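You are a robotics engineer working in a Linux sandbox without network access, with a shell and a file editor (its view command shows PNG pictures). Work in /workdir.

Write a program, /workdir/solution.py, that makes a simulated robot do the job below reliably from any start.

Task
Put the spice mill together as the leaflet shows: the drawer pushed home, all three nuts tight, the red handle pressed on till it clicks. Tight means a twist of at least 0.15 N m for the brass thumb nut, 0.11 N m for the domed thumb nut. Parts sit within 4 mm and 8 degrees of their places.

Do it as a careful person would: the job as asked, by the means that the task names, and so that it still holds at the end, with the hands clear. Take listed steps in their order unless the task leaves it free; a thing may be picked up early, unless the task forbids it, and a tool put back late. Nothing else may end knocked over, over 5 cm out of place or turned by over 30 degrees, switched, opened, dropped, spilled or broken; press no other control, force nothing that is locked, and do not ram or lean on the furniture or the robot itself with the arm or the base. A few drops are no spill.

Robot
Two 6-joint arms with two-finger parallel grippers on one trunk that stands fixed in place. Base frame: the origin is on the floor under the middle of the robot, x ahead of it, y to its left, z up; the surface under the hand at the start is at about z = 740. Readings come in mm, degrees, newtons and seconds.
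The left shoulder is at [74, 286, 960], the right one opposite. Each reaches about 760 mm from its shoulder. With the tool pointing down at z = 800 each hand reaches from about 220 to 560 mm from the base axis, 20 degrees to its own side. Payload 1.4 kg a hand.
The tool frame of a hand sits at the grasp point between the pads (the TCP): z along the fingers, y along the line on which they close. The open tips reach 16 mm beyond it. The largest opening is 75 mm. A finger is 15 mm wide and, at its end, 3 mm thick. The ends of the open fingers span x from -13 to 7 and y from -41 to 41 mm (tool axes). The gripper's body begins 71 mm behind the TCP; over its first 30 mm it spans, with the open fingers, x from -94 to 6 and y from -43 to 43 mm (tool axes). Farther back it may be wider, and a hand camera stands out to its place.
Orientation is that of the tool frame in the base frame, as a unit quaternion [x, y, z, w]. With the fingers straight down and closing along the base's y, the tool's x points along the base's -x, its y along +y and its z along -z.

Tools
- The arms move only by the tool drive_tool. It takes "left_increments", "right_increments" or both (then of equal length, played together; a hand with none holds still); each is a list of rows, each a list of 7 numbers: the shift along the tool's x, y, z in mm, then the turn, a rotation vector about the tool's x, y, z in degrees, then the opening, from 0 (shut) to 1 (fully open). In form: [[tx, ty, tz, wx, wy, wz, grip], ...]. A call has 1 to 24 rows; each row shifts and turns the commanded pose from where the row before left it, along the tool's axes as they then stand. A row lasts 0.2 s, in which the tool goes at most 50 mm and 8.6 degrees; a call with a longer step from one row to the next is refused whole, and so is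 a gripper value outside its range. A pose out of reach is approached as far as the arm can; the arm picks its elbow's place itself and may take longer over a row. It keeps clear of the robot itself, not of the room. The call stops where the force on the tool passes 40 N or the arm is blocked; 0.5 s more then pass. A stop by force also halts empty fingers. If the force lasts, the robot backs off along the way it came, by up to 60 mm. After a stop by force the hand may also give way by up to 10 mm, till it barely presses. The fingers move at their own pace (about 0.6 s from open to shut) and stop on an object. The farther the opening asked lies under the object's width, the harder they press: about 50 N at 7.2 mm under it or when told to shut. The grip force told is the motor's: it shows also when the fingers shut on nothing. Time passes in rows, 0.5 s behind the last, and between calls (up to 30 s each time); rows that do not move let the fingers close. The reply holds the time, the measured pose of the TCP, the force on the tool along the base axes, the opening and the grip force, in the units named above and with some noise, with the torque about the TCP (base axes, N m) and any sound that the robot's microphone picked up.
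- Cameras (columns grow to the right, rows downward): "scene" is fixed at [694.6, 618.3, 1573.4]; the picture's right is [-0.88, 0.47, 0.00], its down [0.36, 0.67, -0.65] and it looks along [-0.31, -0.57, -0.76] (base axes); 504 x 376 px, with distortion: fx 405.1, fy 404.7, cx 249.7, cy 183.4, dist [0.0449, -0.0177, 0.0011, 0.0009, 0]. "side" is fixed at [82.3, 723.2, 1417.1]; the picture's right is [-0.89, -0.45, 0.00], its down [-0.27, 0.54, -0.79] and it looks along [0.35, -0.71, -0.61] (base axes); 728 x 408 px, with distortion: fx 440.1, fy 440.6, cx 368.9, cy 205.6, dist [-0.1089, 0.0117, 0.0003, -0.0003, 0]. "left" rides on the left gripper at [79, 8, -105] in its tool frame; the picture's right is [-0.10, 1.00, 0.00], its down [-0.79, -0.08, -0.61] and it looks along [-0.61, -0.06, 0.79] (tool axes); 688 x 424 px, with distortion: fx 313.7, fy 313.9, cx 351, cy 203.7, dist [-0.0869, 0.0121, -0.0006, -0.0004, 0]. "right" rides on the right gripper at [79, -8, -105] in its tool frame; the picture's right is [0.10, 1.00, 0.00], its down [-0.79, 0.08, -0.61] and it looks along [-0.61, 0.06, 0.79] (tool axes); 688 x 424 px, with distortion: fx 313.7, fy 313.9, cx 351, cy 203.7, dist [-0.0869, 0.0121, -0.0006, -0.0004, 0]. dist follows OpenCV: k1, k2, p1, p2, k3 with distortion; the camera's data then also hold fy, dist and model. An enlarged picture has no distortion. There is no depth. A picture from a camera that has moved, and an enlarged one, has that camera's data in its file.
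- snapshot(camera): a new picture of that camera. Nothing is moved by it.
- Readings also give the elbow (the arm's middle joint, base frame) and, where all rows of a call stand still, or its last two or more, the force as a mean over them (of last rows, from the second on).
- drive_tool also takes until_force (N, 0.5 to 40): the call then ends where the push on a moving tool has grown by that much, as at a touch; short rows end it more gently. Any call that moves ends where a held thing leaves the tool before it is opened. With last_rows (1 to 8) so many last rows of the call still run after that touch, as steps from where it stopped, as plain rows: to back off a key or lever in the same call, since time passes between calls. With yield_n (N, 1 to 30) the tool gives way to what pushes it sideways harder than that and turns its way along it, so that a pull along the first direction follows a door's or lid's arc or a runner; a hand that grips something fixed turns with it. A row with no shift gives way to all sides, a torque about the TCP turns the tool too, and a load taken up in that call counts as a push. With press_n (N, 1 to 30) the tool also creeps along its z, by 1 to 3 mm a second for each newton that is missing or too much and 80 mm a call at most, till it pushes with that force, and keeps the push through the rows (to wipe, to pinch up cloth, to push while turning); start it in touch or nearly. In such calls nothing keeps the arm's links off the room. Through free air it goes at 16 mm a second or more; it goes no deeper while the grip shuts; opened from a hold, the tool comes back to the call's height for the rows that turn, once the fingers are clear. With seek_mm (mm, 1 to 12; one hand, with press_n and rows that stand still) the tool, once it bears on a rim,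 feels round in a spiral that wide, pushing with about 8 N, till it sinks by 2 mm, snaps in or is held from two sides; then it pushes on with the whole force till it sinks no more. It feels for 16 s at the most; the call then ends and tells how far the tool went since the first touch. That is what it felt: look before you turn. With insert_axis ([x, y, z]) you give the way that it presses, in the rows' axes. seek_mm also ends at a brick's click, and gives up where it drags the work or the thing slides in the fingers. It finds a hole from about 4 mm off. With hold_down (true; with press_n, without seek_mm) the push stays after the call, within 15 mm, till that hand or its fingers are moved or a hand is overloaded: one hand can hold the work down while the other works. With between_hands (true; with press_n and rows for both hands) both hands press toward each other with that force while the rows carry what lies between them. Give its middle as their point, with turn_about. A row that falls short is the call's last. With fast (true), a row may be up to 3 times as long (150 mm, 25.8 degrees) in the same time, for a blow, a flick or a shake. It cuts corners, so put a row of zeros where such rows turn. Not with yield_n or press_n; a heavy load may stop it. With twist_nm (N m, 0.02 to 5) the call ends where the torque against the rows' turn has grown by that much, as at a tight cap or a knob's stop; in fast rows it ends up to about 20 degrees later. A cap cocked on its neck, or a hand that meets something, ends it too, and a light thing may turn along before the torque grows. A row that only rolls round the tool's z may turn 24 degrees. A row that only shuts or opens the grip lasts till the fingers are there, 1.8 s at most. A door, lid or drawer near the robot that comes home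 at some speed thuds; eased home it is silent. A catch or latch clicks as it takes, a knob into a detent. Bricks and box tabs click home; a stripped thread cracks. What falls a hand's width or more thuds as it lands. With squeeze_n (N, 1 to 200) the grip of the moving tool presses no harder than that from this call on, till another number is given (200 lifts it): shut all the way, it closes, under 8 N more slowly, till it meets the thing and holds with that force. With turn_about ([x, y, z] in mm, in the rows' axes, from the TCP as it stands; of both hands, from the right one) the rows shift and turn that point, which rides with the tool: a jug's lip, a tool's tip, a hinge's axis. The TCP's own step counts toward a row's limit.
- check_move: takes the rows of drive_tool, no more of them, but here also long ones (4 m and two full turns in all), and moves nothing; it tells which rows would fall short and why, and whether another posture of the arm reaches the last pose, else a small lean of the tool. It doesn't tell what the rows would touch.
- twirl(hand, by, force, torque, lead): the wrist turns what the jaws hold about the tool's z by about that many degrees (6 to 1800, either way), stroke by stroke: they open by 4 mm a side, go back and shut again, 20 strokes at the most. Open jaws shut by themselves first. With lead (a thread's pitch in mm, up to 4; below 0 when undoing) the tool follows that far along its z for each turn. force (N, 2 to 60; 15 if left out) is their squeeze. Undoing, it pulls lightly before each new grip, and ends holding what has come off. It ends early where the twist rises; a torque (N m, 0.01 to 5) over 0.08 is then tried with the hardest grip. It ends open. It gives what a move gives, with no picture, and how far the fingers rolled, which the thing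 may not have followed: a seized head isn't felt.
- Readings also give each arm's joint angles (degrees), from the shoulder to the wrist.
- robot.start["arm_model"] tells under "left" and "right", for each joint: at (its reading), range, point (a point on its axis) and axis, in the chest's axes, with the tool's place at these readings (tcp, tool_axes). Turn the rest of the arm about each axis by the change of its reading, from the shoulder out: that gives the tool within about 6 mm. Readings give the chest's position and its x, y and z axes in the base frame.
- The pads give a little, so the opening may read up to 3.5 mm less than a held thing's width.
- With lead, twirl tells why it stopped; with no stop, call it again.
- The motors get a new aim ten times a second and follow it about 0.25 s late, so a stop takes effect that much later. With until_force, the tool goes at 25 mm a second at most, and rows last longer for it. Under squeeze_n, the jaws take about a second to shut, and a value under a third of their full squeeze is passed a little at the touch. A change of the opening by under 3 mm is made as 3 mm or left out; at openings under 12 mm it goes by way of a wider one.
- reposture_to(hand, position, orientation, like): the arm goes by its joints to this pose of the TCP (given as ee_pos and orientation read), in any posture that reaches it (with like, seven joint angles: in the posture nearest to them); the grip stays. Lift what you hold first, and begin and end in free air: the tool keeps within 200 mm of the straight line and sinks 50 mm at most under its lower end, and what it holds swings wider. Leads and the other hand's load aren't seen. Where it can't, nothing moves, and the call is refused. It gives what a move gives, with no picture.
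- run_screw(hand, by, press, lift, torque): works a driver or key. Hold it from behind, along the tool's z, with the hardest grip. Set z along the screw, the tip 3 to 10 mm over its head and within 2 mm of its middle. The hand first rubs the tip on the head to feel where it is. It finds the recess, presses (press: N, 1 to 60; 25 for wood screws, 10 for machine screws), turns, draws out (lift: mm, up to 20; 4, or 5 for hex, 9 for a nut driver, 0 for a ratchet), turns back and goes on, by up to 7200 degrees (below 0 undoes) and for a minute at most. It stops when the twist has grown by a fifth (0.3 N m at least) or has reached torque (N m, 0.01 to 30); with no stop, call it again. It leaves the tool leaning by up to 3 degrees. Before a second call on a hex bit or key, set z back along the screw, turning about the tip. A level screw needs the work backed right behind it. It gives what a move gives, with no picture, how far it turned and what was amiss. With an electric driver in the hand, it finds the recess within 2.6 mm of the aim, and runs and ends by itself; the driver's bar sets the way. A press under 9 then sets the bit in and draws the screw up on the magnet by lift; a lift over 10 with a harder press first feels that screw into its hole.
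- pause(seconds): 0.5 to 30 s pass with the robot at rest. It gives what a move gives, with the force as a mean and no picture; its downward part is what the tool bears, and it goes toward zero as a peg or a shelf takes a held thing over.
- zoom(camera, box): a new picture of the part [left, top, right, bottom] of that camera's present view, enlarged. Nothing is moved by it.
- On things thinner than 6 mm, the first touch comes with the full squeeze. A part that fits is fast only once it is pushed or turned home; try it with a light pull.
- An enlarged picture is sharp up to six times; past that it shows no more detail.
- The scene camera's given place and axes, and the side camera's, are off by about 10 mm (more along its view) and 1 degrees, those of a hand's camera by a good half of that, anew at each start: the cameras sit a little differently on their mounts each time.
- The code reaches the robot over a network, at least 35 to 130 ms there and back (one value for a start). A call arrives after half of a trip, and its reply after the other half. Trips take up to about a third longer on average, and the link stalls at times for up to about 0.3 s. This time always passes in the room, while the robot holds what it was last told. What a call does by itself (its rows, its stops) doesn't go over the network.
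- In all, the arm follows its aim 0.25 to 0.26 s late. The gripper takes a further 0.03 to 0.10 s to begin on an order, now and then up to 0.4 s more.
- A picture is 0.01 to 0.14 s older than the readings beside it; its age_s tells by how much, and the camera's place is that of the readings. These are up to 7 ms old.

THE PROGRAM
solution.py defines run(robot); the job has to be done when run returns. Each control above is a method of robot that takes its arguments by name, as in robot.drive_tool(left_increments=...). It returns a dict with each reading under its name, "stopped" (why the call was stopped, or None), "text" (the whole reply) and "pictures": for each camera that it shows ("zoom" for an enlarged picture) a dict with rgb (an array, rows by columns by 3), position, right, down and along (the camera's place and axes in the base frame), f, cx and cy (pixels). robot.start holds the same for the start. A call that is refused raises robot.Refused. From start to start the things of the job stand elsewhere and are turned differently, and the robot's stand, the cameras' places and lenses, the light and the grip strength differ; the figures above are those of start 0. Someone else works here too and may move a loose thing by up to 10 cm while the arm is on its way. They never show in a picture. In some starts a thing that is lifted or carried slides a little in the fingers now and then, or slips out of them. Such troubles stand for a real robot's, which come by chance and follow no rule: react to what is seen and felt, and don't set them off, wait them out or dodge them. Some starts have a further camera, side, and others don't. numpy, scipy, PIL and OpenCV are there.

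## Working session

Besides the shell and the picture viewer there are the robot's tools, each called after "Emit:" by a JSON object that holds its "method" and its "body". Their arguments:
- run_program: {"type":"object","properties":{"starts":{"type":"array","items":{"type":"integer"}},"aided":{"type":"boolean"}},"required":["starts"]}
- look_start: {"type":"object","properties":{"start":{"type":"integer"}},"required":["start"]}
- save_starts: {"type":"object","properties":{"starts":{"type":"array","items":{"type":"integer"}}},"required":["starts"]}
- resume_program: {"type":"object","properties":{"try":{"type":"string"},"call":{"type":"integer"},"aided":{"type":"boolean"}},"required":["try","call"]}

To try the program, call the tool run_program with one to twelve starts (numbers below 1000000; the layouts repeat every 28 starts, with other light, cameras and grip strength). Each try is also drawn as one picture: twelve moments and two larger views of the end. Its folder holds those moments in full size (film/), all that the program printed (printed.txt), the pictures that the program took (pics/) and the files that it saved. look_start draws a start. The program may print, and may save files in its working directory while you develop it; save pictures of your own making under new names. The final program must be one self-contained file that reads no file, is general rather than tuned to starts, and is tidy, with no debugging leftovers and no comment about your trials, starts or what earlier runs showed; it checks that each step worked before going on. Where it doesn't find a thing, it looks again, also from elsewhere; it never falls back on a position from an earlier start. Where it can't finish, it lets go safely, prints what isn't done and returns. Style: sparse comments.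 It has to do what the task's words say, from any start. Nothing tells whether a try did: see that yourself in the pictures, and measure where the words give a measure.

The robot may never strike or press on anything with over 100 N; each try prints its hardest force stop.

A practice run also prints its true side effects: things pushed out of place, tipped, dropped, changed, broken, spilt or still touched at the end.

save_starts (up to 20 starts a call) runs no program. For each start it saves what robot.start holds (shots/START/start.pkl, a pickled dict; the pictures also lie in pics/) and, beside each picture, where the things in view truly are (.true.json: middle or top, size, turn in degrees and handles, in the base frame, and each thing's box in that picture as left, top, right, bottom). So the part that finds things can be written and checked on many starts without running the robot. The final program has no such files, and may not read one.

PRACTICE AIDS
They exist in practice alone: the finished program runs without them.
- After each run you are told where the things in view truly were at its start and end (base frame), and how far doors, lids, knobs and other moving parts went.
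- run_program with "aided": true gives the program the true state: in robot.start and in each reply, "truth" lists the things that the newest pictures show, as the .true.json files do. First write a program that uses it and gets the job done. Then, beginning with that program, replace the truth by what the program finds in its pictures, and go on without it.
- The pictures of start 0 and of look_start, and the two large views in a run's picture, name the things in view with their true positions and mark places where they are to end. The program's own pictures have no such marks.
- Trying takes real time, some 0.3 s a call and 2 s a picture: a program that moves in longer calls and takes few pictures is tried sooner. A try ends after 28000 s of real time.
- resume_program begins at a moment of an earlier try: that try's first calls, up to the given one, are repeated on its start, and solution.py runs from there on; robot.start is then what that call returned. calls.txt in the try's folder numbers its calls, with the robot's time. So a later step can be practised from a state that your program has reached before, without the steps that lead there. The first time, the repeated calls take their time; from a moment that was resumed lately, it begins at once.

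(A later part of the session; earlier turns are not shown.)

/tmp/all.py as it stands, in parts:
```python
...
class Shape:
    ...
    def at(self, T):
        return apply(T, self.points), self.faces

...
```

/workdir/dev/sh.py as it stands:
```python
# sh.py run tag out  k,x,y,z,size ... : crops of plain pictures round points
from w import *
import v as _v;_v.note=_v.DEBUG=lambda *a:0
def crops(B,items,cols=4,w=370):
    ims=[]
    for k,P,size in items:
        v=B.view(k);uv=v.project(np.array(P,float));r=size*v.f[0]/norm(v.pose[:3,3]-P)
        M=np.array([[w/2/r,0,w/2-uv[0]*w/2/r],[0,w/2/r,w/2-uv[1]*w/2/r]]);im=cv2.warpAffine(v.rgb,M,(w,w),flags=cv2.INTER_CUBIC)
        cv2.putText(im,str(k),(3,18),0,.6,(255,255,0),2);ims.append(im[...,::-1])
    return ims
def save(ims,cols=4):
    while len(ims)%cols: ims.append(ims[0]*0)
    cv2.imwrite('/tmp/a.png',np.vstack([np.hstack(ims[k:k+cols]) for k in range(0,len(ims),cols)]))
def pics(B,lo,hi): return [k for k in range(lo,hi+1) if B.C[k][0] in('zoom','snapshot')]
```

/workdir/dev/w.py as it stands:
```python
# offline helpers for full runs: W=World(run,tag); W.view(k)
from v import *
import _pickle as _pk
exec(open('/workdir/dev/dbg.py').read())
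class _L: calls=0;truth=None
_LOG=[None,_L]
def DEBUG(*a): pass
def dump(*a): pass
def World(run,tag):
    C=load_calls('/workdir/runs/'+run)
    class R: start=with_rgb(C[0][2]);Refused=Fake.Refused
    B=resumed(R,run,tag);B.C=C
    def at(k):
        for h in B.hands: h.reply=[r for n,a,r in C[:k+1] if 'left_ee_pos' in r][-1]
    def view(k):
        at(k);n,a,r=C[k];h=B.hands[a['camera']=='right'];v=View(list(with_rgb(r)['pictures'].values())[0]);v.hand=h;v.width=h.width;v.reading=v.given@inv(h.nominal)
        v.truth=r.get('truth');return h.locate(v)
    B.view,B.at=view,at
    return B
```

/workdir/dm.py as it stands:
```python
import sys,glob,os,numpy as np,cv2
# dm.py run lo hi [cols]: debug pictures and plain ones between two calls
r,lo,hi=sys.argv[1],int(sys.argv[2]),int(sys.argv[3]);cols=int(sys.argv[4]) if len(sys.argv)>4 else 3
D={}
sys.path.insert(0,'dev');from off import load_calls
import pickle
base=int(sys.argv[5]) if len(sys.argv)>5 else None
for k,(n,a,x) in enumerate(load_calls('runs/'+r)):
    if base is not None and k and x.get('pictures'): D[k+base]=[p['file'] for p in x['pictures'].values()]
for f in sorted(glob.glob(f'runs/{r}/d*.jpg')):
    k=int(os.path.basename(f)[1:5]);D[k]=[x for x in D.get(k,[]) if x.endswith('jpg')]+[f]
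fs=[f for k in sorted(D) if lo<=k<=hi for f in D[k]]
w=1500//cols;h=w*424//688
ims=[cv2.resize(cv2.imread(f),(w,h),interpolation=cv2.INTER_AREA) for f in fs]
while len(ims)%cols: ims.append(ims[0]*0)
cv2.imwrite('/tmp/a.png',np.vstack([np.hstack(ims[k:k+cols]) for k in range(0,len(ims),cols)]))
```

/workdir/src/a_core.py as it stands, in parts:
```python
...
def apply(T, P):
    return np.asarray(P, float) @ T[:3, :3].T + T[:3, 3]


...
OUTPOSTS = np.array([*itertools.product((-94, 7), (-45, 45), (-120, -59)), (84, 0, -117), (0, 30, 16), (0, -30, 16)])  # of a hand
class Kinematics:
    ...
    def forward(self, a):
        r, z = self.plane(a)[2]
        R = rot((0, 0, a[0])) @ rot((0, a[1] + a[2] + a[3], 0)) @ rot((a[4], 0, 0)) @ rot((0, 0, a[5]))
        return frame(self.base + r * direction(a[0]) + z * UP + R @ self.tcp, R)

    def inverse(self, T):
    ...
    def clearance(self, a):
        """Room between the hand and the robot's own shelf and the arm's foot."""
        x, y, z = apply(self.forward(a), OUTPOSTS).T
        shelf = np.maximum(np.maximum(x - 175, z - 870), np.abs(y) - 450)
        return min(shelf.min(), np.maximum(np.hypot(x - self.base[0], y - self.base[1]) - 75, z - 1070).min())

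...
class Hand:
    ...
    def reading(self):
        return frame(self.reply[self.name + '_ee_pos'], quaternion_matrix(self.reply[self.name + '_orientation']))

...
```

Emit:
{"method": "run_program", "body": {"starts": [74,75,77,84,85,86,87,88,89,90,91,92], "aided": true}}

```text
start 74: the program ran to its end; ended at 1532 s after 766 calls; force stops 0; side effects: none; picture: runs/037_start74/film.png
truly, at the start (base frame, mm): wooden mill body middle [557.0, -132.0, 790.0], turned -76.0 degrees; mill drawer middle [407.0, -323.0, 771.0], turned -158.0 degrees; ring burr middle [505.0, 84.0, 764.0], turned 105.0 degrees; burr spindle middle [639.0, 30.0, 814.0], turned -90.0 degrees; iron hopper middle [656.0, 188.0, 775.0], turned -107.0 degrees; washer middle [429.0, 115.0, 759.0], turned -90.0 degrees; washer middle [429.0, 175.0, 759.0], turned -90.0 degrees; white spacer middle [371.0, -88.0, 746.0], turned -161.0 degrees; brass setting wheel middle [640.0, -564.0, 754.0], turned -115.0 degrees; iron crank middle [563.0, -404.0, 771.0], turned -93.0 degrees; brass thumb nut middle [540.0, 262.0, 760.0], turned 171.0 degrees; brass thumb nut middle [439.0, -203.0, 750.0], turned -157.0 degrees; domed thumb nut middle [433.0, -140.0, 751.0], turned 177.0 degrees; red crank handle middle [677.0, -499.0, 763.0], turned -148.0 degrees; green parts board middle [535.0, -450.0, 749.0], turned -93.0 degrees; cream parts board middle [539.0, 135.0, 760.0], turned -90.0 degrees
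truly, at the end (base frame, mm): wooden mill body middle [421.0, -191.0, 790.0], turned -92.0 degrees; mill drawer middle [393.0, -191.0, 773.0], turned -92.0 degrees; ring burr middle [419.0, -192.0, 814.0], turned 104.0 degrees; burr spindle middle [420.0, -192.0, 854.0], turned 177.0 degrees; iron hopper middle [420.0, -192.0, 841.0], turned 133.0 degrees; washer middle [368.0, -135.0, 821.0], turned -152.0 degrees; washer middle [471.0, -247.0, 821.0], turned -92.0 degrees; white spacer middle [420.0, -192.0, 872.0], turned -180.0 degrees; brass setting wheel middle [420.0, -193.0, 883.0], turned -72.0 degrees; iron crank middle [418.0, -236.0, 896.0], turned -92.0 degrees; brass thumb nut middle [368.0, -135.0, 833.0], turned 107.0 degrees; brass thumb nut middle [472.0, -247.0, 833.0], turned 170.0 degrees; domed thumb nut middle [420.0, -194.0, 915.0], turned 103.0 degrees; red crank handle middle [417.0, -282.0, 903.0], turned -39.0 degrees; green parts board middle [535.0, -450.0, 749.0], turned -93.0 degrees
The mill is put together.

start 75: the program ran to its end; ended at 1503 s after 784 calls; force stops 0; side effects: none; picture: runs/037_start75/film.png
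truly, at the start (base frame, mm): wooden mill body middle [484.0, -124.0, 790.0], turned -62.0 degrees; mill drawer middle [329.0, -479.0, 771.0], turned -149.0 degrees; ring burr middle [341.0, 13.0, 758.0], turned -172.0 degrees; burr spindle middle [539.0, 80.0, 814.0], turned -90.0 degrees; iron hopper middle [506.0, 284.0, 775.0], turned 108.0 degrees; washer middle [329.0, 165.0, 759.0], turned -90.0 degrees; washer middle [329.0, 225.0, 759.0], turned -90.0 degrees; white spacer middle [622.0, -456.0, 746.0], turned -107.0 degrees; brass setting wheel middle [331.0, -115.0, 744.0], turned -96.0 degrees; iron crank middle [464.0, -357.0, 771.0], turned -90.0 degrees; brass thumb nut middle [278.0, 153.0, 751.0], turned 103.0 degrees; brass thumb nut middle [544.0, 16.0, 750.0], turned -178.0 degrees; domed thumb nut middle [265.0, -234.0, 751.0], turned 72.0 degrees; red crank handle middle [552.0, -376.0, 763.0], turned -15.0 degrees; cream parts board middle [439.0, 185.0, 760.0], turned -90.0 degrees; green parts board middle [439.0, -405.0, 749.0], turned -90.0 degrees
truly, at the end (base frame, mm): wooden mill body middle [365.0, -77.0, 790.0], turned -85.0 degrees; mill drawer middle [338.0, -80.0, 773.0], turned -85.0 degrees; ring burr middle [364.0, -77.0, 814.0], turned 91.0 degrees; burr spindle middle [364.0, -77.0, 854.0], turned -175.0 degrees; iron hopper middle [364.0, -77.0, 841.0], turned 140.0 degrees; washer middle [306.0, -28.0, 821.0], turned -55.0 degrees; washer middle [422.0, -127.0, 821.0], turned -70.0 degrees; white spacer middle [364.0, -77.0, 872.0], turned -60.0 degrees; brass setting wheel middle [364.0, -78.0, 883.0], turned -101.0 degrees; iron crank middle [368.0, -120.0, 896.0], turned -85.0 degrees; brass thumb nut middle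 [306.0, -28.0, 833.0], turned 133.0 degrees; brass thumb nut middle [422.0, -127.0, 833.0], turned -175.0 degrees; domed thumb nut middle [364.0, -78.0, 915.0], turned -36.0 degrees; red crank handle middle [372.0, -166.0, 904.0], turned 143.0 degrees; green parts board middle [439.0, -405.0, 749.0], turned -90.0 degrees; cream parts board middle [439.0, 185.0, 760.0], turned -90.0 degrees
Trouble: the ring burr is not where it was
The mill is put together.

start 77: the program ran to its end; ended at 348 s after 166 calls; force stops 0; side effects: none; picture: runs/037_start77/film.png
truly, at the start (base frame, mm): wooden mill body middle [443.0, -235.0, 790.0], turned -94.0 degrees; mill drawer middle [313.0, -584.0, 771.0], turned 107.0 degrees; ring burr middle [215.0, 135.0, 754.0], turned -151.0 degrees; burr spindle middle [489.0, -20.0, 814.0], turned -90.0 degrees; iron hopper middle [409.0, 136.0, 775.0], turned -168.0 degrees; washer middle [279.0, 65.0, 759.0], turned -90.0 degrees; washer middle [279.0, 125.0, 759.0], turned -90.0 degrees; white spacer middle [360.0, -450.0, 756.0], turned -125.0 degrees; brass setting wheel middle [319.0, -258.0, 744.0], turned -51.0 degrees; iron crank middle [414.0, -457.0, 771.0], turned -90.0 degrees; brass thumb nut middle [300.0, -326.0, 750.0], turned -29.0 degrees; brass thumb nut middle [299.0, 3.0, 760.0], turned -178.0 degrees; domed thumb nut middle [206.0, -218.0, 751.0], turned -78.0 degrees; red crank handle middle [332.0, -387.0, 763.0], turned -25.0 degrees; cream parts board middle [389.0, 85.0, 760.0], turned -90.0 degrees; green parts board middle [389.0, -505.0, 749.0], turned -90.0 degrees
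truly, at the end (base frame, mm): wooden mill body middle [276.0, -150.0, 790.0], turned -93.0 degrees; mill drawer middle [249.0, -150.0, 773.0], turned -93.0 degrees; ring burr middle [215.0, 135.0, 754.0], turned -151.0 degrees; burr spindle middle [489.0, -20.0, 814.0], turned -90.0 degrees; iron hopper middle [409.0, 136.0, 775.0], turned -168.0 degrees; washer middle [279.0, 65.0, 759.0], turned -90.0 degrees; washer middle [279.0, 125.0, 759.0], turned -90.0 degrees; white spacer middle [360.0, -450.0, 756.0], turned -125.0 degrees; brass setting wheel middle [479.0, -391.0, 754.0], turned 118.0 degrees; iron crank middle [414.0, -457.0, 771.0], turned -90.0 degrees; brass thumb nut middle [300.0, -326.0, 750.0], turned -29.0 degrees; brass thumb nut middle [299.0, 3.0, 760.0], turned -178.0 degrees; domed thumb nut middle [381.0, 16.0, 761.0], turned 58.0 degrees; red crank handle middle [332.0, -386.0, 763.0], turned -26.0 degrees; green parts board middle [389.0, -505.0, 749.0], turned -90.0 degrees; cream parts board middle [389.0, 85.0, 760.0], turned -90.0 degrees
Trouble: the ring burr is not where it was
Trouble: the right hand fell short
Trouble: the right hand fell short
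Trouble: the right hand fell short
Trouble: the right hand fell short
Trouble: the right hand fell short
Trouble: the right hand fell short
Trouble: the right hand fell short
Trouble: the right hand fell short
Not done: put the ring burr in; put the spindle in; put the hopper on; put the first washer on; put the second washer on; put the first brass nut on; tighten the first brass nut; put the second brass nut on; tighten the second brass nut; put the spacer on; put the wheel on; put the crank on; put the domed nut on; run the domed nut down; tighten the domed nut; press the handle on; turn the crank to its place; check the drawer and clear the hands

start 84: the program ran to its end; ended at 1544 s after 795 calls; force stops 0; side effects: none; picture: runs/037_start84/film.png
truly, at the start (base frame, mm): wooden mill body middle [534.0, -60.0, 790.0], turned -90.0 degrees; mill drawer middle [483.0, -446.0, 771.0], turned -4.0 degrees; ring burr middle [319.0, 209.0, 759.0], turned 174.0 degrees; burr spindle middle [589.0, 130.0, 814.0], turned -90.0 degrees; iron hopper middle [471.0, 352.0, 775.0], turned 81.0 degrees; washer middle [379.0, 215.0, 759.0], turned -90.0 degrees; washer middle [379.0, 275.0, 759.0], turned -90.0 degrees; white spacer middle [306.0, -415.0, 746.0], turned -67.0 degrees; brass setting wheel middle [459.0, -250.0, 754.0], turned 72.0 degrees; iron crank middle [514.0, -307.0, 771.0], turned -90.0 degrees; brass thumb nut middle [317.0, -149.0, 750.0], turned 134.0 degrees; brass thumb nut middle [459.0, 41.0, 750.0], turned 18.0 degrees; domed thumb nut middle [441.0, -570.0, 751.0], turned -61.0 degrees; red crank handle middle [494.0, -174.0, 753.0], turned -166.0 degrees; green parts board middle [489.0, -355.0, 749.0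], turned -90.0 degrees; cream parts board middle [489.0, 235.0, 760.0], turned -90.0 degrees
truly, at the end (base frame, mm): wooden mill body middle [379.0, -75.0, 790.0], turned -90.0 degrees; mill drawer middle [351.0, -75.0, 773.0], turned -90.0 degrees; ring burr middle [377.0, -75.0, 814.0], turned -130.0 degrees; burr spindle middle [377.0, -76.0, 855.0], turned -180.0 degrees; iron hopper middle [377.0, -76.0, 841.0], turned -45.0 degrees; washer middle [323.0, -21.0, 821.0], turned -135.0 degrees; washer middle [431.0, -129.0, 821.0], turned -150.0 degrees; white spacer middle [377.0, -76.0, 872.0], turned 45.0 degrees; brass setting wheel middle [377.0, -77.0, 883.0], turned 93.0 degrees; iron crank middle [378.0, -120.0, 896.0], turned -90.0 degrees; brass thumb nut middle [432.0, -129.0, 833.0], turned 102.0 degrees; brass thumb nut middle [324.0, -20.0, 833.0], turned -126.0 degrees; domed thumb nut middle [377.0, -78.0, 915.0], turned 34.0 degrees; red crank handle middle [378.0, -166.0, 902.0], turned 152.0 degrees; green parts board middle [489.0, -355.0, 749.0], turned -90.0 degrees; cream parts board middle [489.0, 235.0, 760.0], turned -90.0 degrees
Trouble: the right hand was stopped in row 5 (right hand): the held thing left the tool; the commanded pose is now the measured one
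The mill is put together.

start 85: the program ran to its end; ended at 1483 s after 757 calls; force stops 0; side effects: none; picture: runs/037_start85/film.png
truly, at the start (base frame, mm): wooden mill body middle [573.0, -106.0, 790.0], turned -94.0 degrees; mill drawer middle [420.0, -442.0, 771.0], turned -24.0 degrees; ring burr middle [512.0, 47.0, 764.0], turned -117.0 degrees; burr spindle middle [642.0, 88.0, 814.0], turned -89.0 degrees; iron hopper middle [554.0, 313.0, 775.0], turned 74.0 degrees; washer middle [431.0, 170.0, 759.0], turned -89.0 degrees; washer middle [430.0, 230.0, 759.0], turned -89.0 degrees; white spacer middle [629.0, -307.0, 756.0], turned -85.0 degrees; brass setting wheel middle [440.0, -184.0, 744.0], turned -118.0 degrees; iron crank middle [564.0, -357.0, 771.0], turned -90.0 degrees; brass thumb nut middle [596.0, 108.0, 760.0], turned -84.0 degrees; brass thumb nut middle [473.0, 128.0, 760.0], turned 96.0 degrees; domed thumb nut middle [376.0, -210.0, 751.0], turned 1.0 degrees; red crank handle middle [408.0, -326.0, 763.0], turned 44.0 degrees; green parts board middle [539.0, -405.0, 749.0], turned -90.0 degrees; cream parts board middle [540.0, 191.0, 760.0], turned -89.0 degrees
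truly, at the end (base frame, mm): wooden mill body middle [437.0, -157.0, 790.0], turned -91.0 degrees; mill drawer middle [410.0, -157.0, 773.0], turned -91.0 degrees; ring burr middle [437.0, -157.0, 814.0], turned -134.0 degrees; burr spindle middle [437.0, -157.0, 854.0], turned 178.0 degrees; iron hopper middle [437.0, -157.0, 841.0], turned -46.0 degrees; washer middle [383.0, -103.0, 821.0], turned -151.0 degrees; washer middle [490.0, -211.0, 821.0], turned -121.0 degrees; white spacer middle [437.0, -157.0, 872.0], turned -75.0 degrees; brass setting wheel middle [437.0, -158.0, 883.0], turned -130.0 degrees; iron crank middle [436.0, -201.0, 896.0], turned -91.0 degrees; brass thumb nut middle [490.0, -211.0, 833.0], turned -107.0 degrees; brass thumb nut middle [383.0, -102.0, 833.0], turned 26.0 degrees; domed thumb nut middle [437.0, -159.0, 915.0], turned -116.0 degrees; red crank handle middle [436.0, -247.0, 903.0], turned 152.0 degrees; green parts board middle [539.0, -405.0, 749.0], turned -90.0 degrees
Trouble: the first brass nut is not where it was
The mill is put together.

start 86: the program ran to its end; ended at 1534 s after 795 calls; force stops 0; side effects: none; picture: runs/037_start86/film.png
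truly, at the start (base frame, mm): wooden mill body middle [480.0, -154.0, 790.0], turned -90.0 degrees; mill drawer middle [386.0, -557.0, 771.0], turned 139.0 degrees; ring burr middle [353.0, -244.0, 754.0], turned -125.0 degrees; burr spindle middle [539.0, 30.0, 814.0], turned -90.0 degrees; iron hopper middle [497.0, 229.0, 775.0], turned -26.0 degrees; washer middle [329.0, 115.0, 759.0], turned -90.0 degrees; washer middle [329.0, 175.0, 759.0], turned -90.0 degrees; white spacer middle [571.0, -257.0, 746.0], turned -131.0 degrees; brass setting wheel middle [563.0, -490.0, 754.0], turned 92.0 degrees; iron crank middle [464.0, -407.0, 771.0], turned -90.0 degrees; brass thumb nut middle [247.0, 0.0, 750.0], turned -43.0 degrees; brass thumb nut middle [446.0, 98.0, 760.0], turned 110.0 degrees; domed thumb nut middle [512.0, -328.0, 761.0], turned 33.0 degrees; red crank handle middle [530.0, -426.0, 763.0], turned -102.0 degrees; cream parts board middle [439.0, 135.0, 760.0], turned -90.0 degrees; green parts board middle [439.0, -455.0, 749.0], turned -90.0 degrees
truly, at the end (base frame, mm): wooden mill body middle [331.0, -102.0, 790.0], turned -92.0 degrees; mill drawer middle [304.0, -102.0, 773.0], turned -92.0 degrees; ring burr middle [330.0, -102.0, 814.0], turned -99.0 degrees; burr spindle middle [329.0, -103.0, 854.0], turned 149.0 degrees; iron hopper middle [329.0, -103.0, 841.0], turned -47.0 degrees; washer middle [277.0, -46.0, 821.0], turned -62.0 degrees; washer middle [381.0, -159.0, 821.0], turned -137.0 degrees; brass setting wheel middle [329.0, -104.0, 883.0], turned 172.0 degrees; iron crank middle [326.0, -146.0, 896.0], turned -93.0 degrees; brass thumb nut middle [278.0, -46.0, 833.0], turned -65.0 degrees; brass thumb nut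 middle [381.0, -158.0, 833.0], turned 88.0 degrees; domed thumb nut middle [328.0, -104.0, 915.0], turned 67.0 degrees; red crank handle middle [324.0, -192.0, 903.0], turned -55.0 degrees; green parts board middle [439.0, -455.0, 749.0], turned -90.0 degrees; cream parts board middle [439.0, 135.0, 760.0], turned -90.0 degrees
Trouble: the right hand was stopped in row 6 (right hand): the held thing left the tool; the commanded pose is now the measured one
The mill is put together.

start 87: the program ran to its end; ended at 1582 s after 805 calls; force stops 0; side effects: none; picture: runs/037_start87/film.png
truly, at the start (base frame, mm): wooden mill body middle [484.0, -110.0, 790.0], turned -90.0 degrees; mill drawer middle [319.0, -308.0, 771.0], turned 171.0 degrees; ring burr middle [416.0, 18.0, 759.0], turned -74.0 degrees; burr spindle middle [539.0, 80.0, 814.0], turned -90.0 degrees; iron hopper middle [574.0, 237.0, 775.0], turned 35.0 degrees; washer middle [329.0, 165.0, 759.0], turned -90.0 degrees; washer middle [329.0, 225.0, 759.0], turned -90.0 degrees; white spacer middle [333.0, -150.0, 746.0], turned -54.0 degrees; brass setting wheel middle [440.0, -618.0, 744.0], turned -27.0 degrees; iron crank middle [466.0, -341.0, 771.0], turned -91.0 degrees; brass thumb nut middle [341.0, -43.0, 750.0], turned 28.0 degrees; brass thumb nut middle [410.0, 143.0, 760.0], turned 104.0 degrees; domed thumb nut middle [559.0, -377.0, 761.0], turned -23.0 degrees; red crank handle middle [515.0, -401.0, 763.0], turned 92.0 degrees; green parts board middle [440.0, -388.0, 749.0], turned -91.0 degrees; cream parts board middle [439.0, 185.0, 760.0], turned -90.0 degrees
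truly, at the end (base frame, mm): wooden mill body middle [350.0, -72.0, 790.0], turned -92.0 degrees; mill drawer middle [323.0, -71.0, 773.0], turned -93.0 degrees; ring burr middle [349.0, -72.0, 814.0], turned -107.0 degrees; burr spindle middle [349.0, -72.0, 855.0], turned 179.0 degrees; iron hopper middle [349.0, -72.0, 841.0], turned -47.0 degrees; washer middle [297.0, -16.0, 821.0], turned -152.0 degrees; washer middle [401.0, -128.0, 821.0], turned -62.0 degrees; white spacer middle [349.0, -73.0, 872.0], turned -100.0 degrees; brass setting wheel middle [348.0, -73.0, 883.0], turned 50.0 degrees; iron crank middle [348.0, -116.0, 896.0], turned -91.0 degrees; brass thumb nut middle [401.0, -128.0, 833.0], turned -2.0 degrees; brass thumb nut middle [298.0, -15.0, 833.0], turned 66.0 degrees; domed thumb nut middle [348.0, -74.0, 915.0], turned -19.0 degrees; red crank handle middle [347.0, -162.0, 902.0], turned 115.0 degrees; green parts board middle [440.0, -388.0, 749.0], turned -91.0 degrees; cream parts board middle [439.0, 185.0, 760.0], turned -90.0 degrees
The mill is put together.

start 88: the program ran to its end; ended at 1571 s after 788 calls; force stops 0; side effects: none; picture: runs/037_start88/film.png
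truly, at the start (base frame, mm): wooden mill body middle [440.0, -21.0, 790.0], turned -106.0 degrees; mill drawer middle [308.0, -341.0, 771.0], turned 80.0 degrees; ring burr middle [299.0, -21.0, 754.0], turned 39.0 degrees; burr spindle middle [485.0, 180.0, 814.0], turned -92.0 degrees; iron hopper middle [428.0, 392.0, 775.0], turned -76.0 degrees; washer middle [278.0, 271.0, 759.0], turned -92.0 degrees; washer middle [279.0, 331.0, 759.0], turned -92.0 degrees; white spacer middle [298.0, -241.0, 756.0], turned -147.0 degrees; brass setting wheel middle [346.0, -471.0, 749.0], turned -96.0 degrees; iron crank middle [414.0, -257.0, 771.0], turned -90.0 degrees; brass thumb nut middle [227.0, -16.0, 750.0], turned 104.0 degrees; brass thumb nut middle [326.0, 287.0, 760.0], turned -102.0 degrees; domed thumb nut middle [458.0, -185.0, 761.0], turned 152.0 degrees; red crank handle middle [315.0, -103.0, 753.0], turned 106.0 degrees; cream parts board middle [388.0, 288.0, 760.0], turned -92.0 degrees; green parts board middle [389.0, -305.0, 749.0], turned -90.0 degrees
truly, at the end (base frame, mm): wooden mill body middle [362.0, -52.0, 790.0], turned -93.0 degrees; mill drawer middle [335.0, -51.0, 773.0], turned -93.0 degrees; ring burr middle [361.0, -52.0, 814.0], turned 6.0 degrees; burr spindle middle [361.0, -53.0, 855.0], turned 175.0 degrees; iron hopper middle [361.0, -53.0, 841.0], turned 132.0 degrees; washer middle [411.0, -110.0, 821.0], turned -63.0 degrees; washer middle [309.0, 4.0, 821.0], turned -123.0 degrees; white spacer middle [361.0, -53.0, 872.0], turned -155.0 degrees; brass setting wheel middle [361.0, -54.0, 883.0], turned 24.0 degrees; iron crank middle [358.0, -97.0, 896.0], turned -95.0 degrees; brass thumb nut middle [412.0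, -109.0, 833.0], turned 81.0 degrees; brass thumb nut middle [309.0, 4.0, 833.0], turned -121.0 degrees; domed thumb nut middle [362.0, -55.0, 915.0], turned 137.0 degrees; red crank handle middle [355.0, -143.0, 903.0], turned 83.0 degrees; green parts board middle [389.0, -305.0, 749.0], turned -90.0 degrees; cream parts board middle [388.0, 288.0, 760.0], turned -92.0 degrees
The mill is put together.

start 89: the program ran to its end; ended at 1497 s after 770 calls; force stops 0; side effects: none; picture: runs/037_start89/film.png
truly, at the start (base frame, mm): wooden mill body middle [508.0, -93.0, 790.0], turned -94.0 degrees; mill drawer middle [326.0, -368.0, 771.0], turned 15.0 degrees; ring burr middle [260.0, -17.0, 754.0], turned -46.0 degrees; burr spindle middle [542.0, 92.0, 814.0], turned -91.0 degrees; iron hopper middle [591.0, 211.0, 775.0], turned 169.0 degrees; washer middle [333.0, 180.0, 759.0], turned -91.0 degrees; washer middle [334.0, 240.0, 759.0], turned -91.0 degrees; white spacer middle [382.0, -151.0, 746.0], turned -126.0 degrees; brass setting wheel middle [352.0, -201.0, 744.0], turned 98.0 degrees; iron crank middle [464.0, -357.0, 771.0], turned -90.0 degrees; brass thumb nut middle [278.0, 185.0, 750.0], turned -41.0 degrees; brass thumb nut middle [490.0, 335.0, 760.0], turned 26.0 degrees; domed thumb nut middle [504.0, -496.0, 762.0], turned 133.0 degrees; red crank handle middle [456.0, -272.0, 763.0], turned -50.0 degrees; green parts board middle [439.0, -405.0, 749.0], turned -90.0 degrees; cream parts board middle [443.0, 198.0, 760.0], turned -91.0 degrees
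truly, at the end (base frame, mm): wooden mill body middle [363.0, -52.0, 790.0], turned -93.0 degrees; mill drawer middle [336.0, -51.0, 773.0], turned -93.0 degrees; ring burr middle [363.0, -52.0, 814.0], turned -37.0 degrees; burr spindle middle [363.0, -52.0, 854.0], turned 178.0 degrees; iron hopper middle [363.0, -52.0, 841.0], turned 132.0 degrees; washer middle [311.0, 4.0, 821.0], turned -153.0 degrees; washer middle [413.0, -109.0, 821.0], turned -138.0 degrees; white spacer middle [363.0, -52.0, 872.0], turned -147.0 degrees; brass setting wheel middle [364.0, -53.0, 883.0], turned 100.0 degrees; iron crank middle [360.0, -96.0, 896.0], turned -95.0 degrees; brass thumb nut middle [414.0, -109.0, 833.0], turned 130.0 degrees; brass thumb nut middle [311.0, 5.0, 833.0], turned -48.0 degrees; domed thumb nut middle [364.0, -53.0, 915.0], turned 116.0 degrees; red crank handle middle [356.0, -142.0, 904.0], turned 123.0 degrees; green parts board middle [439.0, -405.0, 749.0], turned -90.0 degrees; cream parts board middle [443.0, 198.0, 760.0], turned -91.0 degrees
The mill is put together.

start 90: the program ran to its end; ended at 1648 s after 866 calls; force stops 0; side effects: none; picture: runs/037_start90/film.png
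truly, at the start (base frame, mm): wooden mill body middle [452.0, -216.0, 790.0], turned -62.0 degrees; mill drawer middle [370.0, -646.0, 771.0], turned 8.0 degrees; ring burr middle [265.0, 78.0, 754.0], turned -158.0 degrees; burr spindle middle [539.0, -20.0, 814.0], turned -90.0 degrees; iron hopper middle [555.0, 115.0, 775.0], turned -61.0 degrees; washer middle [329.0, 65.0, 759.0], turned -90.0 degrees; washer middle [329.0, 125.0, 759.0], turned -90.0 degrees; white spacer middle [543.0, -536.0, 756.0], turned 54.0 degrees; brass setting wheel middle [272.0, -594.0, 744.0], turned 156.0 degrees; iron crank middle [464.0, -457.0, 771.0], turned -90.0 degrees; brass thumb nut middle [437.0, 47.0, 760.0], turned 25.0 degrees; brass thumb nut middle [277.0, 159.0, 750.0], turned 13.0 degrees; domed thumb nut middle [305.0, -266.0, 751.0], turned 32.0 degrees; red crank handle middle [366.0, -428.0, 763.0], turned -86.0 degrees; cream parts board middle [439.0, 85.0, 760.0], turned -90.0 degrees; green parts board middle [439.0, -505.0, 749.0], turned -90.0 degrees
truly, at the end (base frame, mm): wooden mill body middle [329.0, -162.0, 790.0], turned -87.0 degrees; mill drawer middle [302.0, -162.0, 773.0], turned -87.0 degrees; ring burr middle [329.0, -162.0, 814.0], turned 174.0 degrees; burr spindle middle [329.0, -162.0, 854.0], turned -148.0 degrees; iron hopper middle [329.0, -162.0, 841.0], turned -42.0 degrees; washer middle [385.0, -213.0, 821.0], turned -117.0 degrees; washer middle [271.0, -111.0, 821.0], turned -102.0 degrees; white spacer middle [329.0, -162.0, 872.0], turned 91.0 degrees; brass setting wheel middle [329.0, -163.0, 883.0], turned -100.0 degrees; iron crank middle [331.0, -206.0, 896.0], turned -87.0 degrees; brass thumb nut middle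 [271.0, -111.0, 833.0], turned -29.0 degrees; brass thumb nut middle [385.0, -213.0, 833.0], turned -130.0 degrees; domed thumb nut middle [329.0, -163.0, 915.0], turned 72.0 degrees; red crank handle middle [333.0, -252.0, 904.0], turned -71.0 degrees; green parts board middle [439.0, -505.0, 749.0], turned -90.0 degrees
Trouble: the left hand was stopped in row 6 (left hand): the held thing left the tool; the commanded pose is now the measured one
Trouble: the right hand was stopped in row 5 (right hand): the held thing left the tool; the commanded pose is now the measured one
Trouble: the right hand was stopped in row 8 (right hand): the held thing left the tool; the commanded pose is now the measured one
Trouble: the right hand was stopped in row 6 (right hand): the held thing left the tool; the commanded pose is now the measured one
The mill is put together.

start 91: the program ran to its end; ended at 1824 s after 899 calls; force stops 0; side effects: none; picture: runs/037_start91/film.png
truly, at the start (base frame, mm): wooden mill body middle [596.0, -133.0, 790.0], turned -91.0 degrees; mill drawer middle [449.0, -529.0, 771.0], turned -46.0 degrees; ring burr middle [510.0, 309.0, 764.0], turned -25.0 degrees; burr spindle middle [642.0, 73.0, 814.0], turned -90.0 degrees; iron hopper middle [677.0, 255.0, 775.0], turned -74.0 degrees; washer middle [432.0, 160.0, 759.0], turned -90.0 degrees; washer middle [432.0, 220.0, 759.0], turned -90.0 degrees; white spacer middle [610.0, -416.0, 756.0], turned 80.0 degrees; brass setting wheel middle [456.0, -405.0, 754.0], turned -121.0 degrees; iron crank middle [555.0, -349.0, 771.0], turned -94.0 degrees; brass thumb nut middle [659.0, -8.0, 750.0], turned -49.0 degrees; brass thumb nut middle [427.0,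 -166.0, 750.0], turned -5.0 degrees; domed thumb nut middle [482.0, -97.0, 751.0], turned 103.0 degrees; red crank handle middle [505.0, -253.0, 763.0], turned 71.0 degrees; green parts board middle [527.0, -395.0, 749.0], turned -94.0 degrees; cream parts board middle [542.0, 179.0, 760.0], turned -90.0 degrees
truly, at the end (base frame, mm): wooden mill body middle [422.0, -157.0, 790.0], turned -91.0 degrees; mill drawer middle [395.0, -157.0, 773.0], turned -91.0 degrees; ring burr middle [421.0, -157.0, 814.0], turned -103.0 degrees; burr spindle middle [421.0, -157.0, 854.0], turned 178.0 degrees; iron hopper middle [421.0, -157.0, 841.0], turned -46.0 degrees; washer middle [474.0, -212.0, 821.0], turned -122.0 degrees; washer middle [368.0, -103.0, 821.0], turned -167.0 degrees; white spacer middle [421.0, -157.0, 872.0], turned 118.0 degrees; brass setting wheel middle [421.0, -157.0, 883.0], turned -105.0 degrees; iron crank middle [420.0, -200.0, 896.0], turned -91.0 degrees; brass thumb nut middle [474.0, -212.0, 833.0], turned -52.0 degrees; brass thumb nut middle [368.0, -103.0, 833.0], turned -21.0 degrees; domed thumb nut middle [421.0, -158.0, 915.0], turned 72.0 degrees; red crank handle middle [419.0, -246.0, 904.0], turned 124.0 degrees; green parts board middle [527.0, -395.0, 749.0], turned -94.0 degrees
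Trouble: the right hand fell short
Trouble: the right hand fell short
Trouble: the right hand fell short
Trouble: the right hand fell short
The mill is put together.

start 92: the program ran to its end; ended at 1780 s after 886 calls; force stops 0; side effects: none; picture: runs/037_start92/film.png
truly, at the start (base frame, mm): wooden mill body middle [423.0, -34.0, 790.0], turned -89.0 degrees; mill drawer middle [251.0, -484.0, 771.0], turned 89.0 degrees; ring burr middle [388.0, 98.0, 764.0], turned -104.0 degrees; burr spindle middle [496.0, 137.0, 814.0], turned -89.0 degrees; iron hopper middle [408.0, 364.0, 775.0], turned 168.0 degrees; washer middle [285.0, 219.0, 759.0], turned -89.0 degrees; washer middle [284.0, 279.0, 759.0], turned -89.0 degrees; white spacer middle [294.0, -165.0, 746.0], turned 98.0 degrees; brass setting wheel middle [213.0, -167.0, 744.0], turned 144.0 degrees; iron crank middle [414.0, -307.0, 771.0], turned -90.0 degrees; brass thumb nut middle [258.0, -77.0, 750.0], turned 84.0 degrees; brass thumb nut middle [534.0, 206.0, 760.0], turned 146.0 degrees; domed thumb nut middle [475.0, -247.0, 761.0], turned -28.0 degrees; red crank handle middle [428.0, -188.0, 753.0], turned 171.0 degrees; cream parts board middle [395.0, 241.0, 760.0], turned -89.0 degrees; green parts board middle [389.0, -355.0, 749.0], turned -90.0 degrees
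truly, at the end (base frame, mm): wooden mill body middle [366.0, -60.0, 790.0], turned -93.0 degrees; mill drawer middle [339.0, -58.0, 773.0], turned -93.0 degrees; ring burr middle [365.0, -61.0, 814.0], turned -122.0 degrees; burr spindle middle [365.0, -61.0, 854.0], turned 148.0 degrees; iron hopper middle [366.0, -61.0, 841.0], turned 132.0 degrees; washer middle [313.0, -5.0, 821.0], turned -78.0 degrees; washer middle [417.0, -117.0, 821.0], turned -63.0 degrees; white spacer middle [366.0, -61.0, 872.0], turned 42.0 degrees; brass setting wheel middle [366.0, -62.0, 883.0], turned 30.0 degrees; iron crank middle [364.0, -104.0, 896.0], turned -93.0 degrees; brass thumb nut middle [313.0, -4.0, 833.0], turned 75.0 degrees; brass thumb nut middle [416.0, -117.0, 833.0], turned 99.0 degrees; domed thumb nut middle [366.0, -62.0, 915.0], turned -52.0 degrees; red crank handle middle [362.0, -150.0, 904.0], turned 145.0 degrees; green parts board middle [389.0, -355.0, 749.0], turned -90.0 degrees; cream parts board middle [395.0, 241.0, 760.0], turned -89.0 degrees
Trouble: the spindle does not go down
Trouble: the right hand was stopped in row 12 (right hand): the held thing left the tool; the commanded pose is now the measured one
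Trouble: the right hand was stopped in row 5 (right hand): the held thing left the tool; the commanded pose is now the measured one
The mill is put together.
```

```bash
cd /workdir; awk '/step 3 /,0' runs/037_start77/out.txt | cut -c1-260 | head -22; echo; grep -B3 'fell short' runs/037_start91/out.txt | cut -c1-260 | head -20; sed -n '/^class Kinematics/,/^class View/p' src/a_core.py
```

```text
[131 274s] ===== step 3 put the ring burr in
[131 274s] route ring burr right 0 1.32 1.49 True [ 273.46 -146.63  799.53] 1.0
[133 279s] examine ring burr [0.18 0.18] [208.82 137.51 753.83] [ 1.51 -0.33 -0.78] 1.0
[133 279s] TROUBLE Trouble('the ring burr is not where it was') inspect:1522 < pick:1630 < fetch:1696 < lower:2186 < stack:2214 < attempt:2259
[148 321s] >> drive_tool right hand out of reach, approached as far as the arm can: row 19 (row 19: the arm would meet the robot's body; short by 6.0 mm and 0.0 degrees)
[148 321s] TROUBLE Trouble('the right hand fell short') drive:328 < swing:437 < travel:1030 < views_of:1470 < confirm:1491 < search:1507
[150 322s] >> drive_tool right hand out of reach, approached as far as the arm can: row 1 (row 1: the arm would meet the robot's body; short by 3.0 mm and 0.0 degrees)
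[150 322s] TROUBLE Trouble('the right hand fell short') drive:328 < press:374 < recover:1755 < attempt:2258
[152 324s] >> drive_tool right hand out of reach, approached as far as the arm can: row 1 (row 1: the arm would meet the robot's body; short by 4.0 mm and 0.0 degrees)
[152 324s] TROUBLE Trouble('the right hand fell short') drive:328 < press:374 < recover:1755 < attempt:2258
[154 326s] >> drive_tool right hand out of reach, approached as far as the arm can: row 1 (row 1: the arm would meet the robot's body; short by 4.0 mm and 0.0 degrees)
[154 326s] TROUBLE Trouble('the right hand fell short') drive:328 < press:374 < recover:1755 < attempt:2258
[156 328s] >> drive_tool right hand out of reach, approached as far as the arm can: row 1 (row 1: the arm would meet the robot's body; short by 4.0 mm and 0.0 degrees)
[156 328s] TROUBLE Trouble('the right hand fell short') drive:328 < press:374 < recover:1755 < attempt:2258
[158 330s] >> drive_tool right hand out of reach, approached as far as the arm can: row 1 (row 1: the arm would meet the robot's body; short by 4.0 mm and 0.0 degrees)
[158 330s] TROUBLE Trouble('the right hand fell short') drive:328 < press:374 < recover:1755 < attempt:2258
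[160 332s] >> drive_tool right hand out of reach, approached as far as the arm can: row 1 (row 1: the arm would meet the robot's body; short by 3.0 mm and 0.0 degrees)
[160 332s] TROUBLE Trouble('the right hand fell short') drive:328 < press:374 < recover:1755 < attempt:2259
[162 334s] >> drive_tool right hand out of reach, approached as far as the arm can: row 1 (row 1: the arm would meet the robot's body; short by 4.0 mm and 0.0 degrees)
[162 334s] TROUBLE Trouble('the right hand fell short') drive:328 < press:374 < recover:1755 < attempt:2258
[165 346s] regain [ 0.08 -0.34 -2.11]

[112 230s] slid [-96, 0, 4] 0 [-99.94  -0.53   3.13] [-1.4 -0.7 -0.6]
[113 232s] slid [-90, 0, -3] 0 [-96.61   0.55   0.47] [-3.4 -1.   4.1]
[114 234s] >> drive_tool right hand out of reach, approached as far as the arm can: row 9 (row 9: joint 6 at its end (1 is at the shoulder); short by 3.0 mm and 1.0 degrees)
[114 234s] TROUBLE Trouble('the right hand fell short') drive:328 < line:348 < lead_drawer:2108 < <genexpr>:2095 < slide_drawer:2095 < fit_drawer:2151
--
[143 288s] slid [-96, 0, 4] 0 [-100.3    -1.26    2.79] [-2.   0.9 -1.7]
[144 290s] slid [-90, 0, -3] 0 [-97.59   0.54   0.99] [-3.5 -0.2  2.1]
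[145 292s] >> drive_tool right hand out of reach, approached as far as the arm can: row 9 (row 9: joint 6 at its end (1 is at the shoulder); short by 4.0 mm and 1.0 degrees)
[145 292s] TROUBLE Trouble('the right hand fell short') drive:328 < line:348 < lead_drawer:2108 < <genexpr>:2095 < slide_drawer:2095 < fit_drawer:2151
--
[173 343s] slid [-96, 0, 4] 0 [-100.16   -0.59    3.69] [-1.4 -0.6 -1.4]
[174 345s] slid [-90, 0, -3] 0 [-96.97   0.67   1.19] [-3.3  0.5  3. ]
[175 348s] >> drive_tool right hand out of reach, approached as far as the arm can: row 9 (row 9: joint 6 at its end (1 is at the shoulder); short by 4.0 mm and 1.0 degrees)
[175 348s] TROUBLE Trouble('the right hand fell short') drive:328 < line:348 < lead_drawer:2108 < <genexpr>:2095 < slide_drawer:2095 < fit_drawer:2151
--
[203 409s] slid [-96, 0, 4] 0 [-100.01   -0.14    2.57] [-0.4  0.   0. ]
[204 411s] slid [-90, 0, -3] 0 [-97.6    0.59   1.08] [-4.9 -1.2  3.1]
[205 414s] >> drive_tool right hand out of reach, approached as far as the arm can: row 8 (row 8: joint 6 at its end (1 is at the shoulder); short by 4.0 mm and 1.0 degrees)
[205 414s] TROUBLE Trouble('the right hand fell short') drive:328 < line:348 < lead_drawer:2108 < <genexpr>:2095 < slide_drawer:2095 < fit_drawer:2151
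class Kinematics:
    """Closed-form model of one arm. Angles: azimuth, shoulder, elbow, wrist pitch, wrist yaw, roll."""

    def __init__(self, model, chest):
        point, at = np.array(model['point']) + chest, model['at']
        self.sign = np.sign(model['axis'][0][2])
        self.base = np.array([*point[0, :2], point[1, 2]])
        self.out = norm(point[1, :2] - point[0, :2])
        self.upper, self.fore = norm(point[3] - point[1]), norm(point[4] - point[3])
        self.bend = at[1] + at[3] - angle(point[4] - point[3], UP)
        link = direction(self.sign * at[0]) * np.sin(np.radians(sum(at[1:5]))) + UP * np.cos(np.radians(sum(at[1:5])))
        self.link = (point[5] - point[4]) @ link
        self.tcp = np.array(model['tool_axes']) @ (np.array(model['tcp']) + chest - point[4] - self.link * link)
        self.tcp[1] = 0.0
        ends = np.array(model['range'])[[0, 1, 3, 4, 5, 6]] - np.array([0, 0, 0, 0, 90, 0])[:, None]
        self.limits = np.sort(ends * np.array([self.sign, 1, 1, 1, self.sign, self.sign])[:, None], axis=1)

    def plane(self, a):
        """Elbow, wrist pitch axis and wrist centre as (outwards, up) from the base."""
        t = np.radians([a[1], a[1] + a[2] - self.bend, a[1] + a[2] + a[3]])
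        steps = np.c_[np.sin(t), np.cos(t)] * np.array([[self.upper], [self.fore], [self.link]])
        return np.cumsum(steps, axis=0) + (self.out, 0)

    def forward(self, a):
        r, z = self.plane(a)[2]
        R = rot((0, 0, a[0])) @ rot((0, a[1] + a[2] + a[3], 0)) @ rot((a[4], 0, 0)) @ rot((0, 0, a[5]))
        return frame(self.base + r * direction(a[0]) + z * UP + R @ self.tcp, R)

    def inverse(self, T):
        w = T[:3, 3] - T[:3, :3] @ self.tcp - self.base
        azimuth = heading(w)
        R = rot((0, 0, -azimuth)) @ T[:3, :3]
        pitch = np.arctan2(R[0, 2], R[2, 2]) % (2 * np.pi)
        r, z = norm(w[:2]) - self.out - self.link * np.sin(pitch), w[2] - self.link * np.cos(pitch)
        c = (r * r + z * z - self.upper ** 2 - self.fore ** 2) / (2 * self.upper * self.fore)
        if abs(c) > 1.02:
            return None
        c = min(max(c, -1), 1)
        elbow = np.arccos(c)
        shoulder = np.arctan2(r, z) - np.arctan2(self.fore * np.sin(elbow), self.upper + self.fore * c)
        shoulder, elbow, pitch, yaw, roll = np.degrees(
            [shoulder, elbow, pitch, -np.arcsin(np.clip(R[1, 2], -1, 1)), np.arctan2(R[1, 0], R[1, 1])])
        return np.array([azimuth, shoulder, elbow + self.bend, pitch - shoulder - elbow - self.bend, yaw, roll])

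    def slack(self, a):
        """Degrees to the nearest joint limit or to a stretched elbow."""
        return min((a - self.limits[:, 0]).min(), (self.limits[:, 1] - a).min(), a[2] - self.bend - 18)

    def clearance(self, a):
        """Room between the hand and the robot's own shelf and the arm's foot."""
        x, y, z = apply(self.forward(a), OUTPOSTS).T
        shelf = np.maximum(np.maximum(x - 175, z - 870), np.abs(y) - 450)
        return min(shelf.min(), np.maximum(np.hypot(x - self.base[0], y - self.base[1]) - 75, z - 1070).min())

    def levers(self, a):
        """Levers by which the arm's weight bends its joints."""
        elbow, pitch, wrist = self.plane(a)[:, 0]
        pitch_sine, yaw_sine = np.sin(np.radians([a[1] + a[2] + a[3], a[4]]))
        hand = wrist + 45 * pitch_sine
        sideways = yaw_sine * np.cos(np.radians(a[1] + a[2] + a[3]))
        return np.array([0, (elbow + pitch - 500) / 500, (hand - elbow - 250) / 250, (hand - pitch) / 100, sideways, 0])


# ---------------------------------------------------------------- pictures

def gradient_tensor(image):
    """Squared relative colour gradient: its two doubled-angle parts and its size."""
    scale = 1 / (4 * (image.mean(2, keepdims=True) + 40))
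    gx, gy = cv2.Sobel(image, -1, 1, 0) * scale, cv2.Sobel(image, -1, 0, 1) * scale
    return np.dstack([(gx * gx - gy * gy).sum(2), 2 * (gx * gy).sum(2), (gx * gx + gy * gy).sum(2)])


class View:
```

```bash
cd /workdir/dev; export OMP_NUM_THREADS=1; cat > t20.py <<'EOF'
from sh import *
B=World('037_start77',2);h=B.hands[1]
for k in (147,148):
    B.at(k);a=h.kin.inverse(h.reading);print(k,h.reading[:3,3],a,'clear',round(h.kin.clearance(a),1),B.C[k][2]['right_elbow'],B.C[k][2]['left_ee_pos'],B.C[k][0],len(B.C[k][1].get('right_increments',[])))
print(apply(h.kin.forward(a),OUTPOSTS).round());print(h.kin.limits)
ks=pics(B,131,147);print(ks)
ims=crops(B,[(k,(215,135,754),110) for k in ks[:4]]);save(ims)
EOF
python3 t20.py; grep -n 'OUTPOSTS =' -A2 ../src/a_core.py; grep -h "would meet" ../runs/*/out.txt | cut -c1-200 | sed 's/.*(row/(row/' | cut -d';' -f1 | sed 's/row [0-9]*//' | sort | uniq -c; cd ..; python3 dm.py 037_start77 133 133 2; cp /tmp/a.png /tmp/b.png; cd dev; python3 t20.py >/dev/null; python3 -c "
import cv2,numpy as np
a,b=cv2.imread('/tmp/a.png'),cv2.imread('/tmp/b.png')[:,:750];b=cv2.resize(b,(600,370));cv2.imwrite('/tmp/a.png',np.hstack([b,a[:,370:]]))"
```

```text
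107:OUTPOSTS = np.array([*itertools.product((-94, 7), (-45, 45), (-120, -59)), (84, 0, -117), (0, 30, 16), (0, -30, 16)])  # of a hand
108-
109-
     18 (: the arm would meet the robot's body
  File "/workdir/dev/t20.py", line 4, in <module>
    B.at(k);a=h.kin.inverse(h.reading);print(k,h.reading[:3,3],a,'clear',round(h.kin.clearance(a),1),B.C[k][2]['right_elbow'],B.C[k][2]['left_ee_pos'],B.C[k][0],len(B.C[k][1].get('right_increments',[])))
                                                                                                     ~~~~~~~~~^^^^^^^^^^^^^^^
KeyError: 'right_elbow'
Traceback (most recent call last):
  File "/workdir/dev/t20.py", line 4, in <module>
    B.at(k);a=h.kin.inverse(h.reading);print(k,h.reading[:3,3],a,'clear',round(h.kin.clearance(a),1),B.C[k][2]['right_elbow'],B.C[k][2]['left_ee_pos'],B.C[k][0],len(B.C[k][1].get('right_increments',[])))
                                                                                                     ~~~~~~~~~^^^^^^^^^^^^^^^
KeyError: 'right_elbow'
Traceback (most recent call last):
  File "<string>", line 3, in <module>
    a,b=cv2.imread('/tmp/a.png'),cv2.imread('/tmp/b.png')[:,:750];b=cv2.resize(b,(600,370));cv2.imwrite('/tmp/a.png',np.hstack([b,a[:,370:]]))
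                                                                                                                     ~~~~~~~~~^^^^^^^^^^^^^^^
ValueError: all the input array dimensions except for the concatenation axis must match exactly, but along dimension 0, the array at index 0 has size 370 and the array at index 1 has size 462
```

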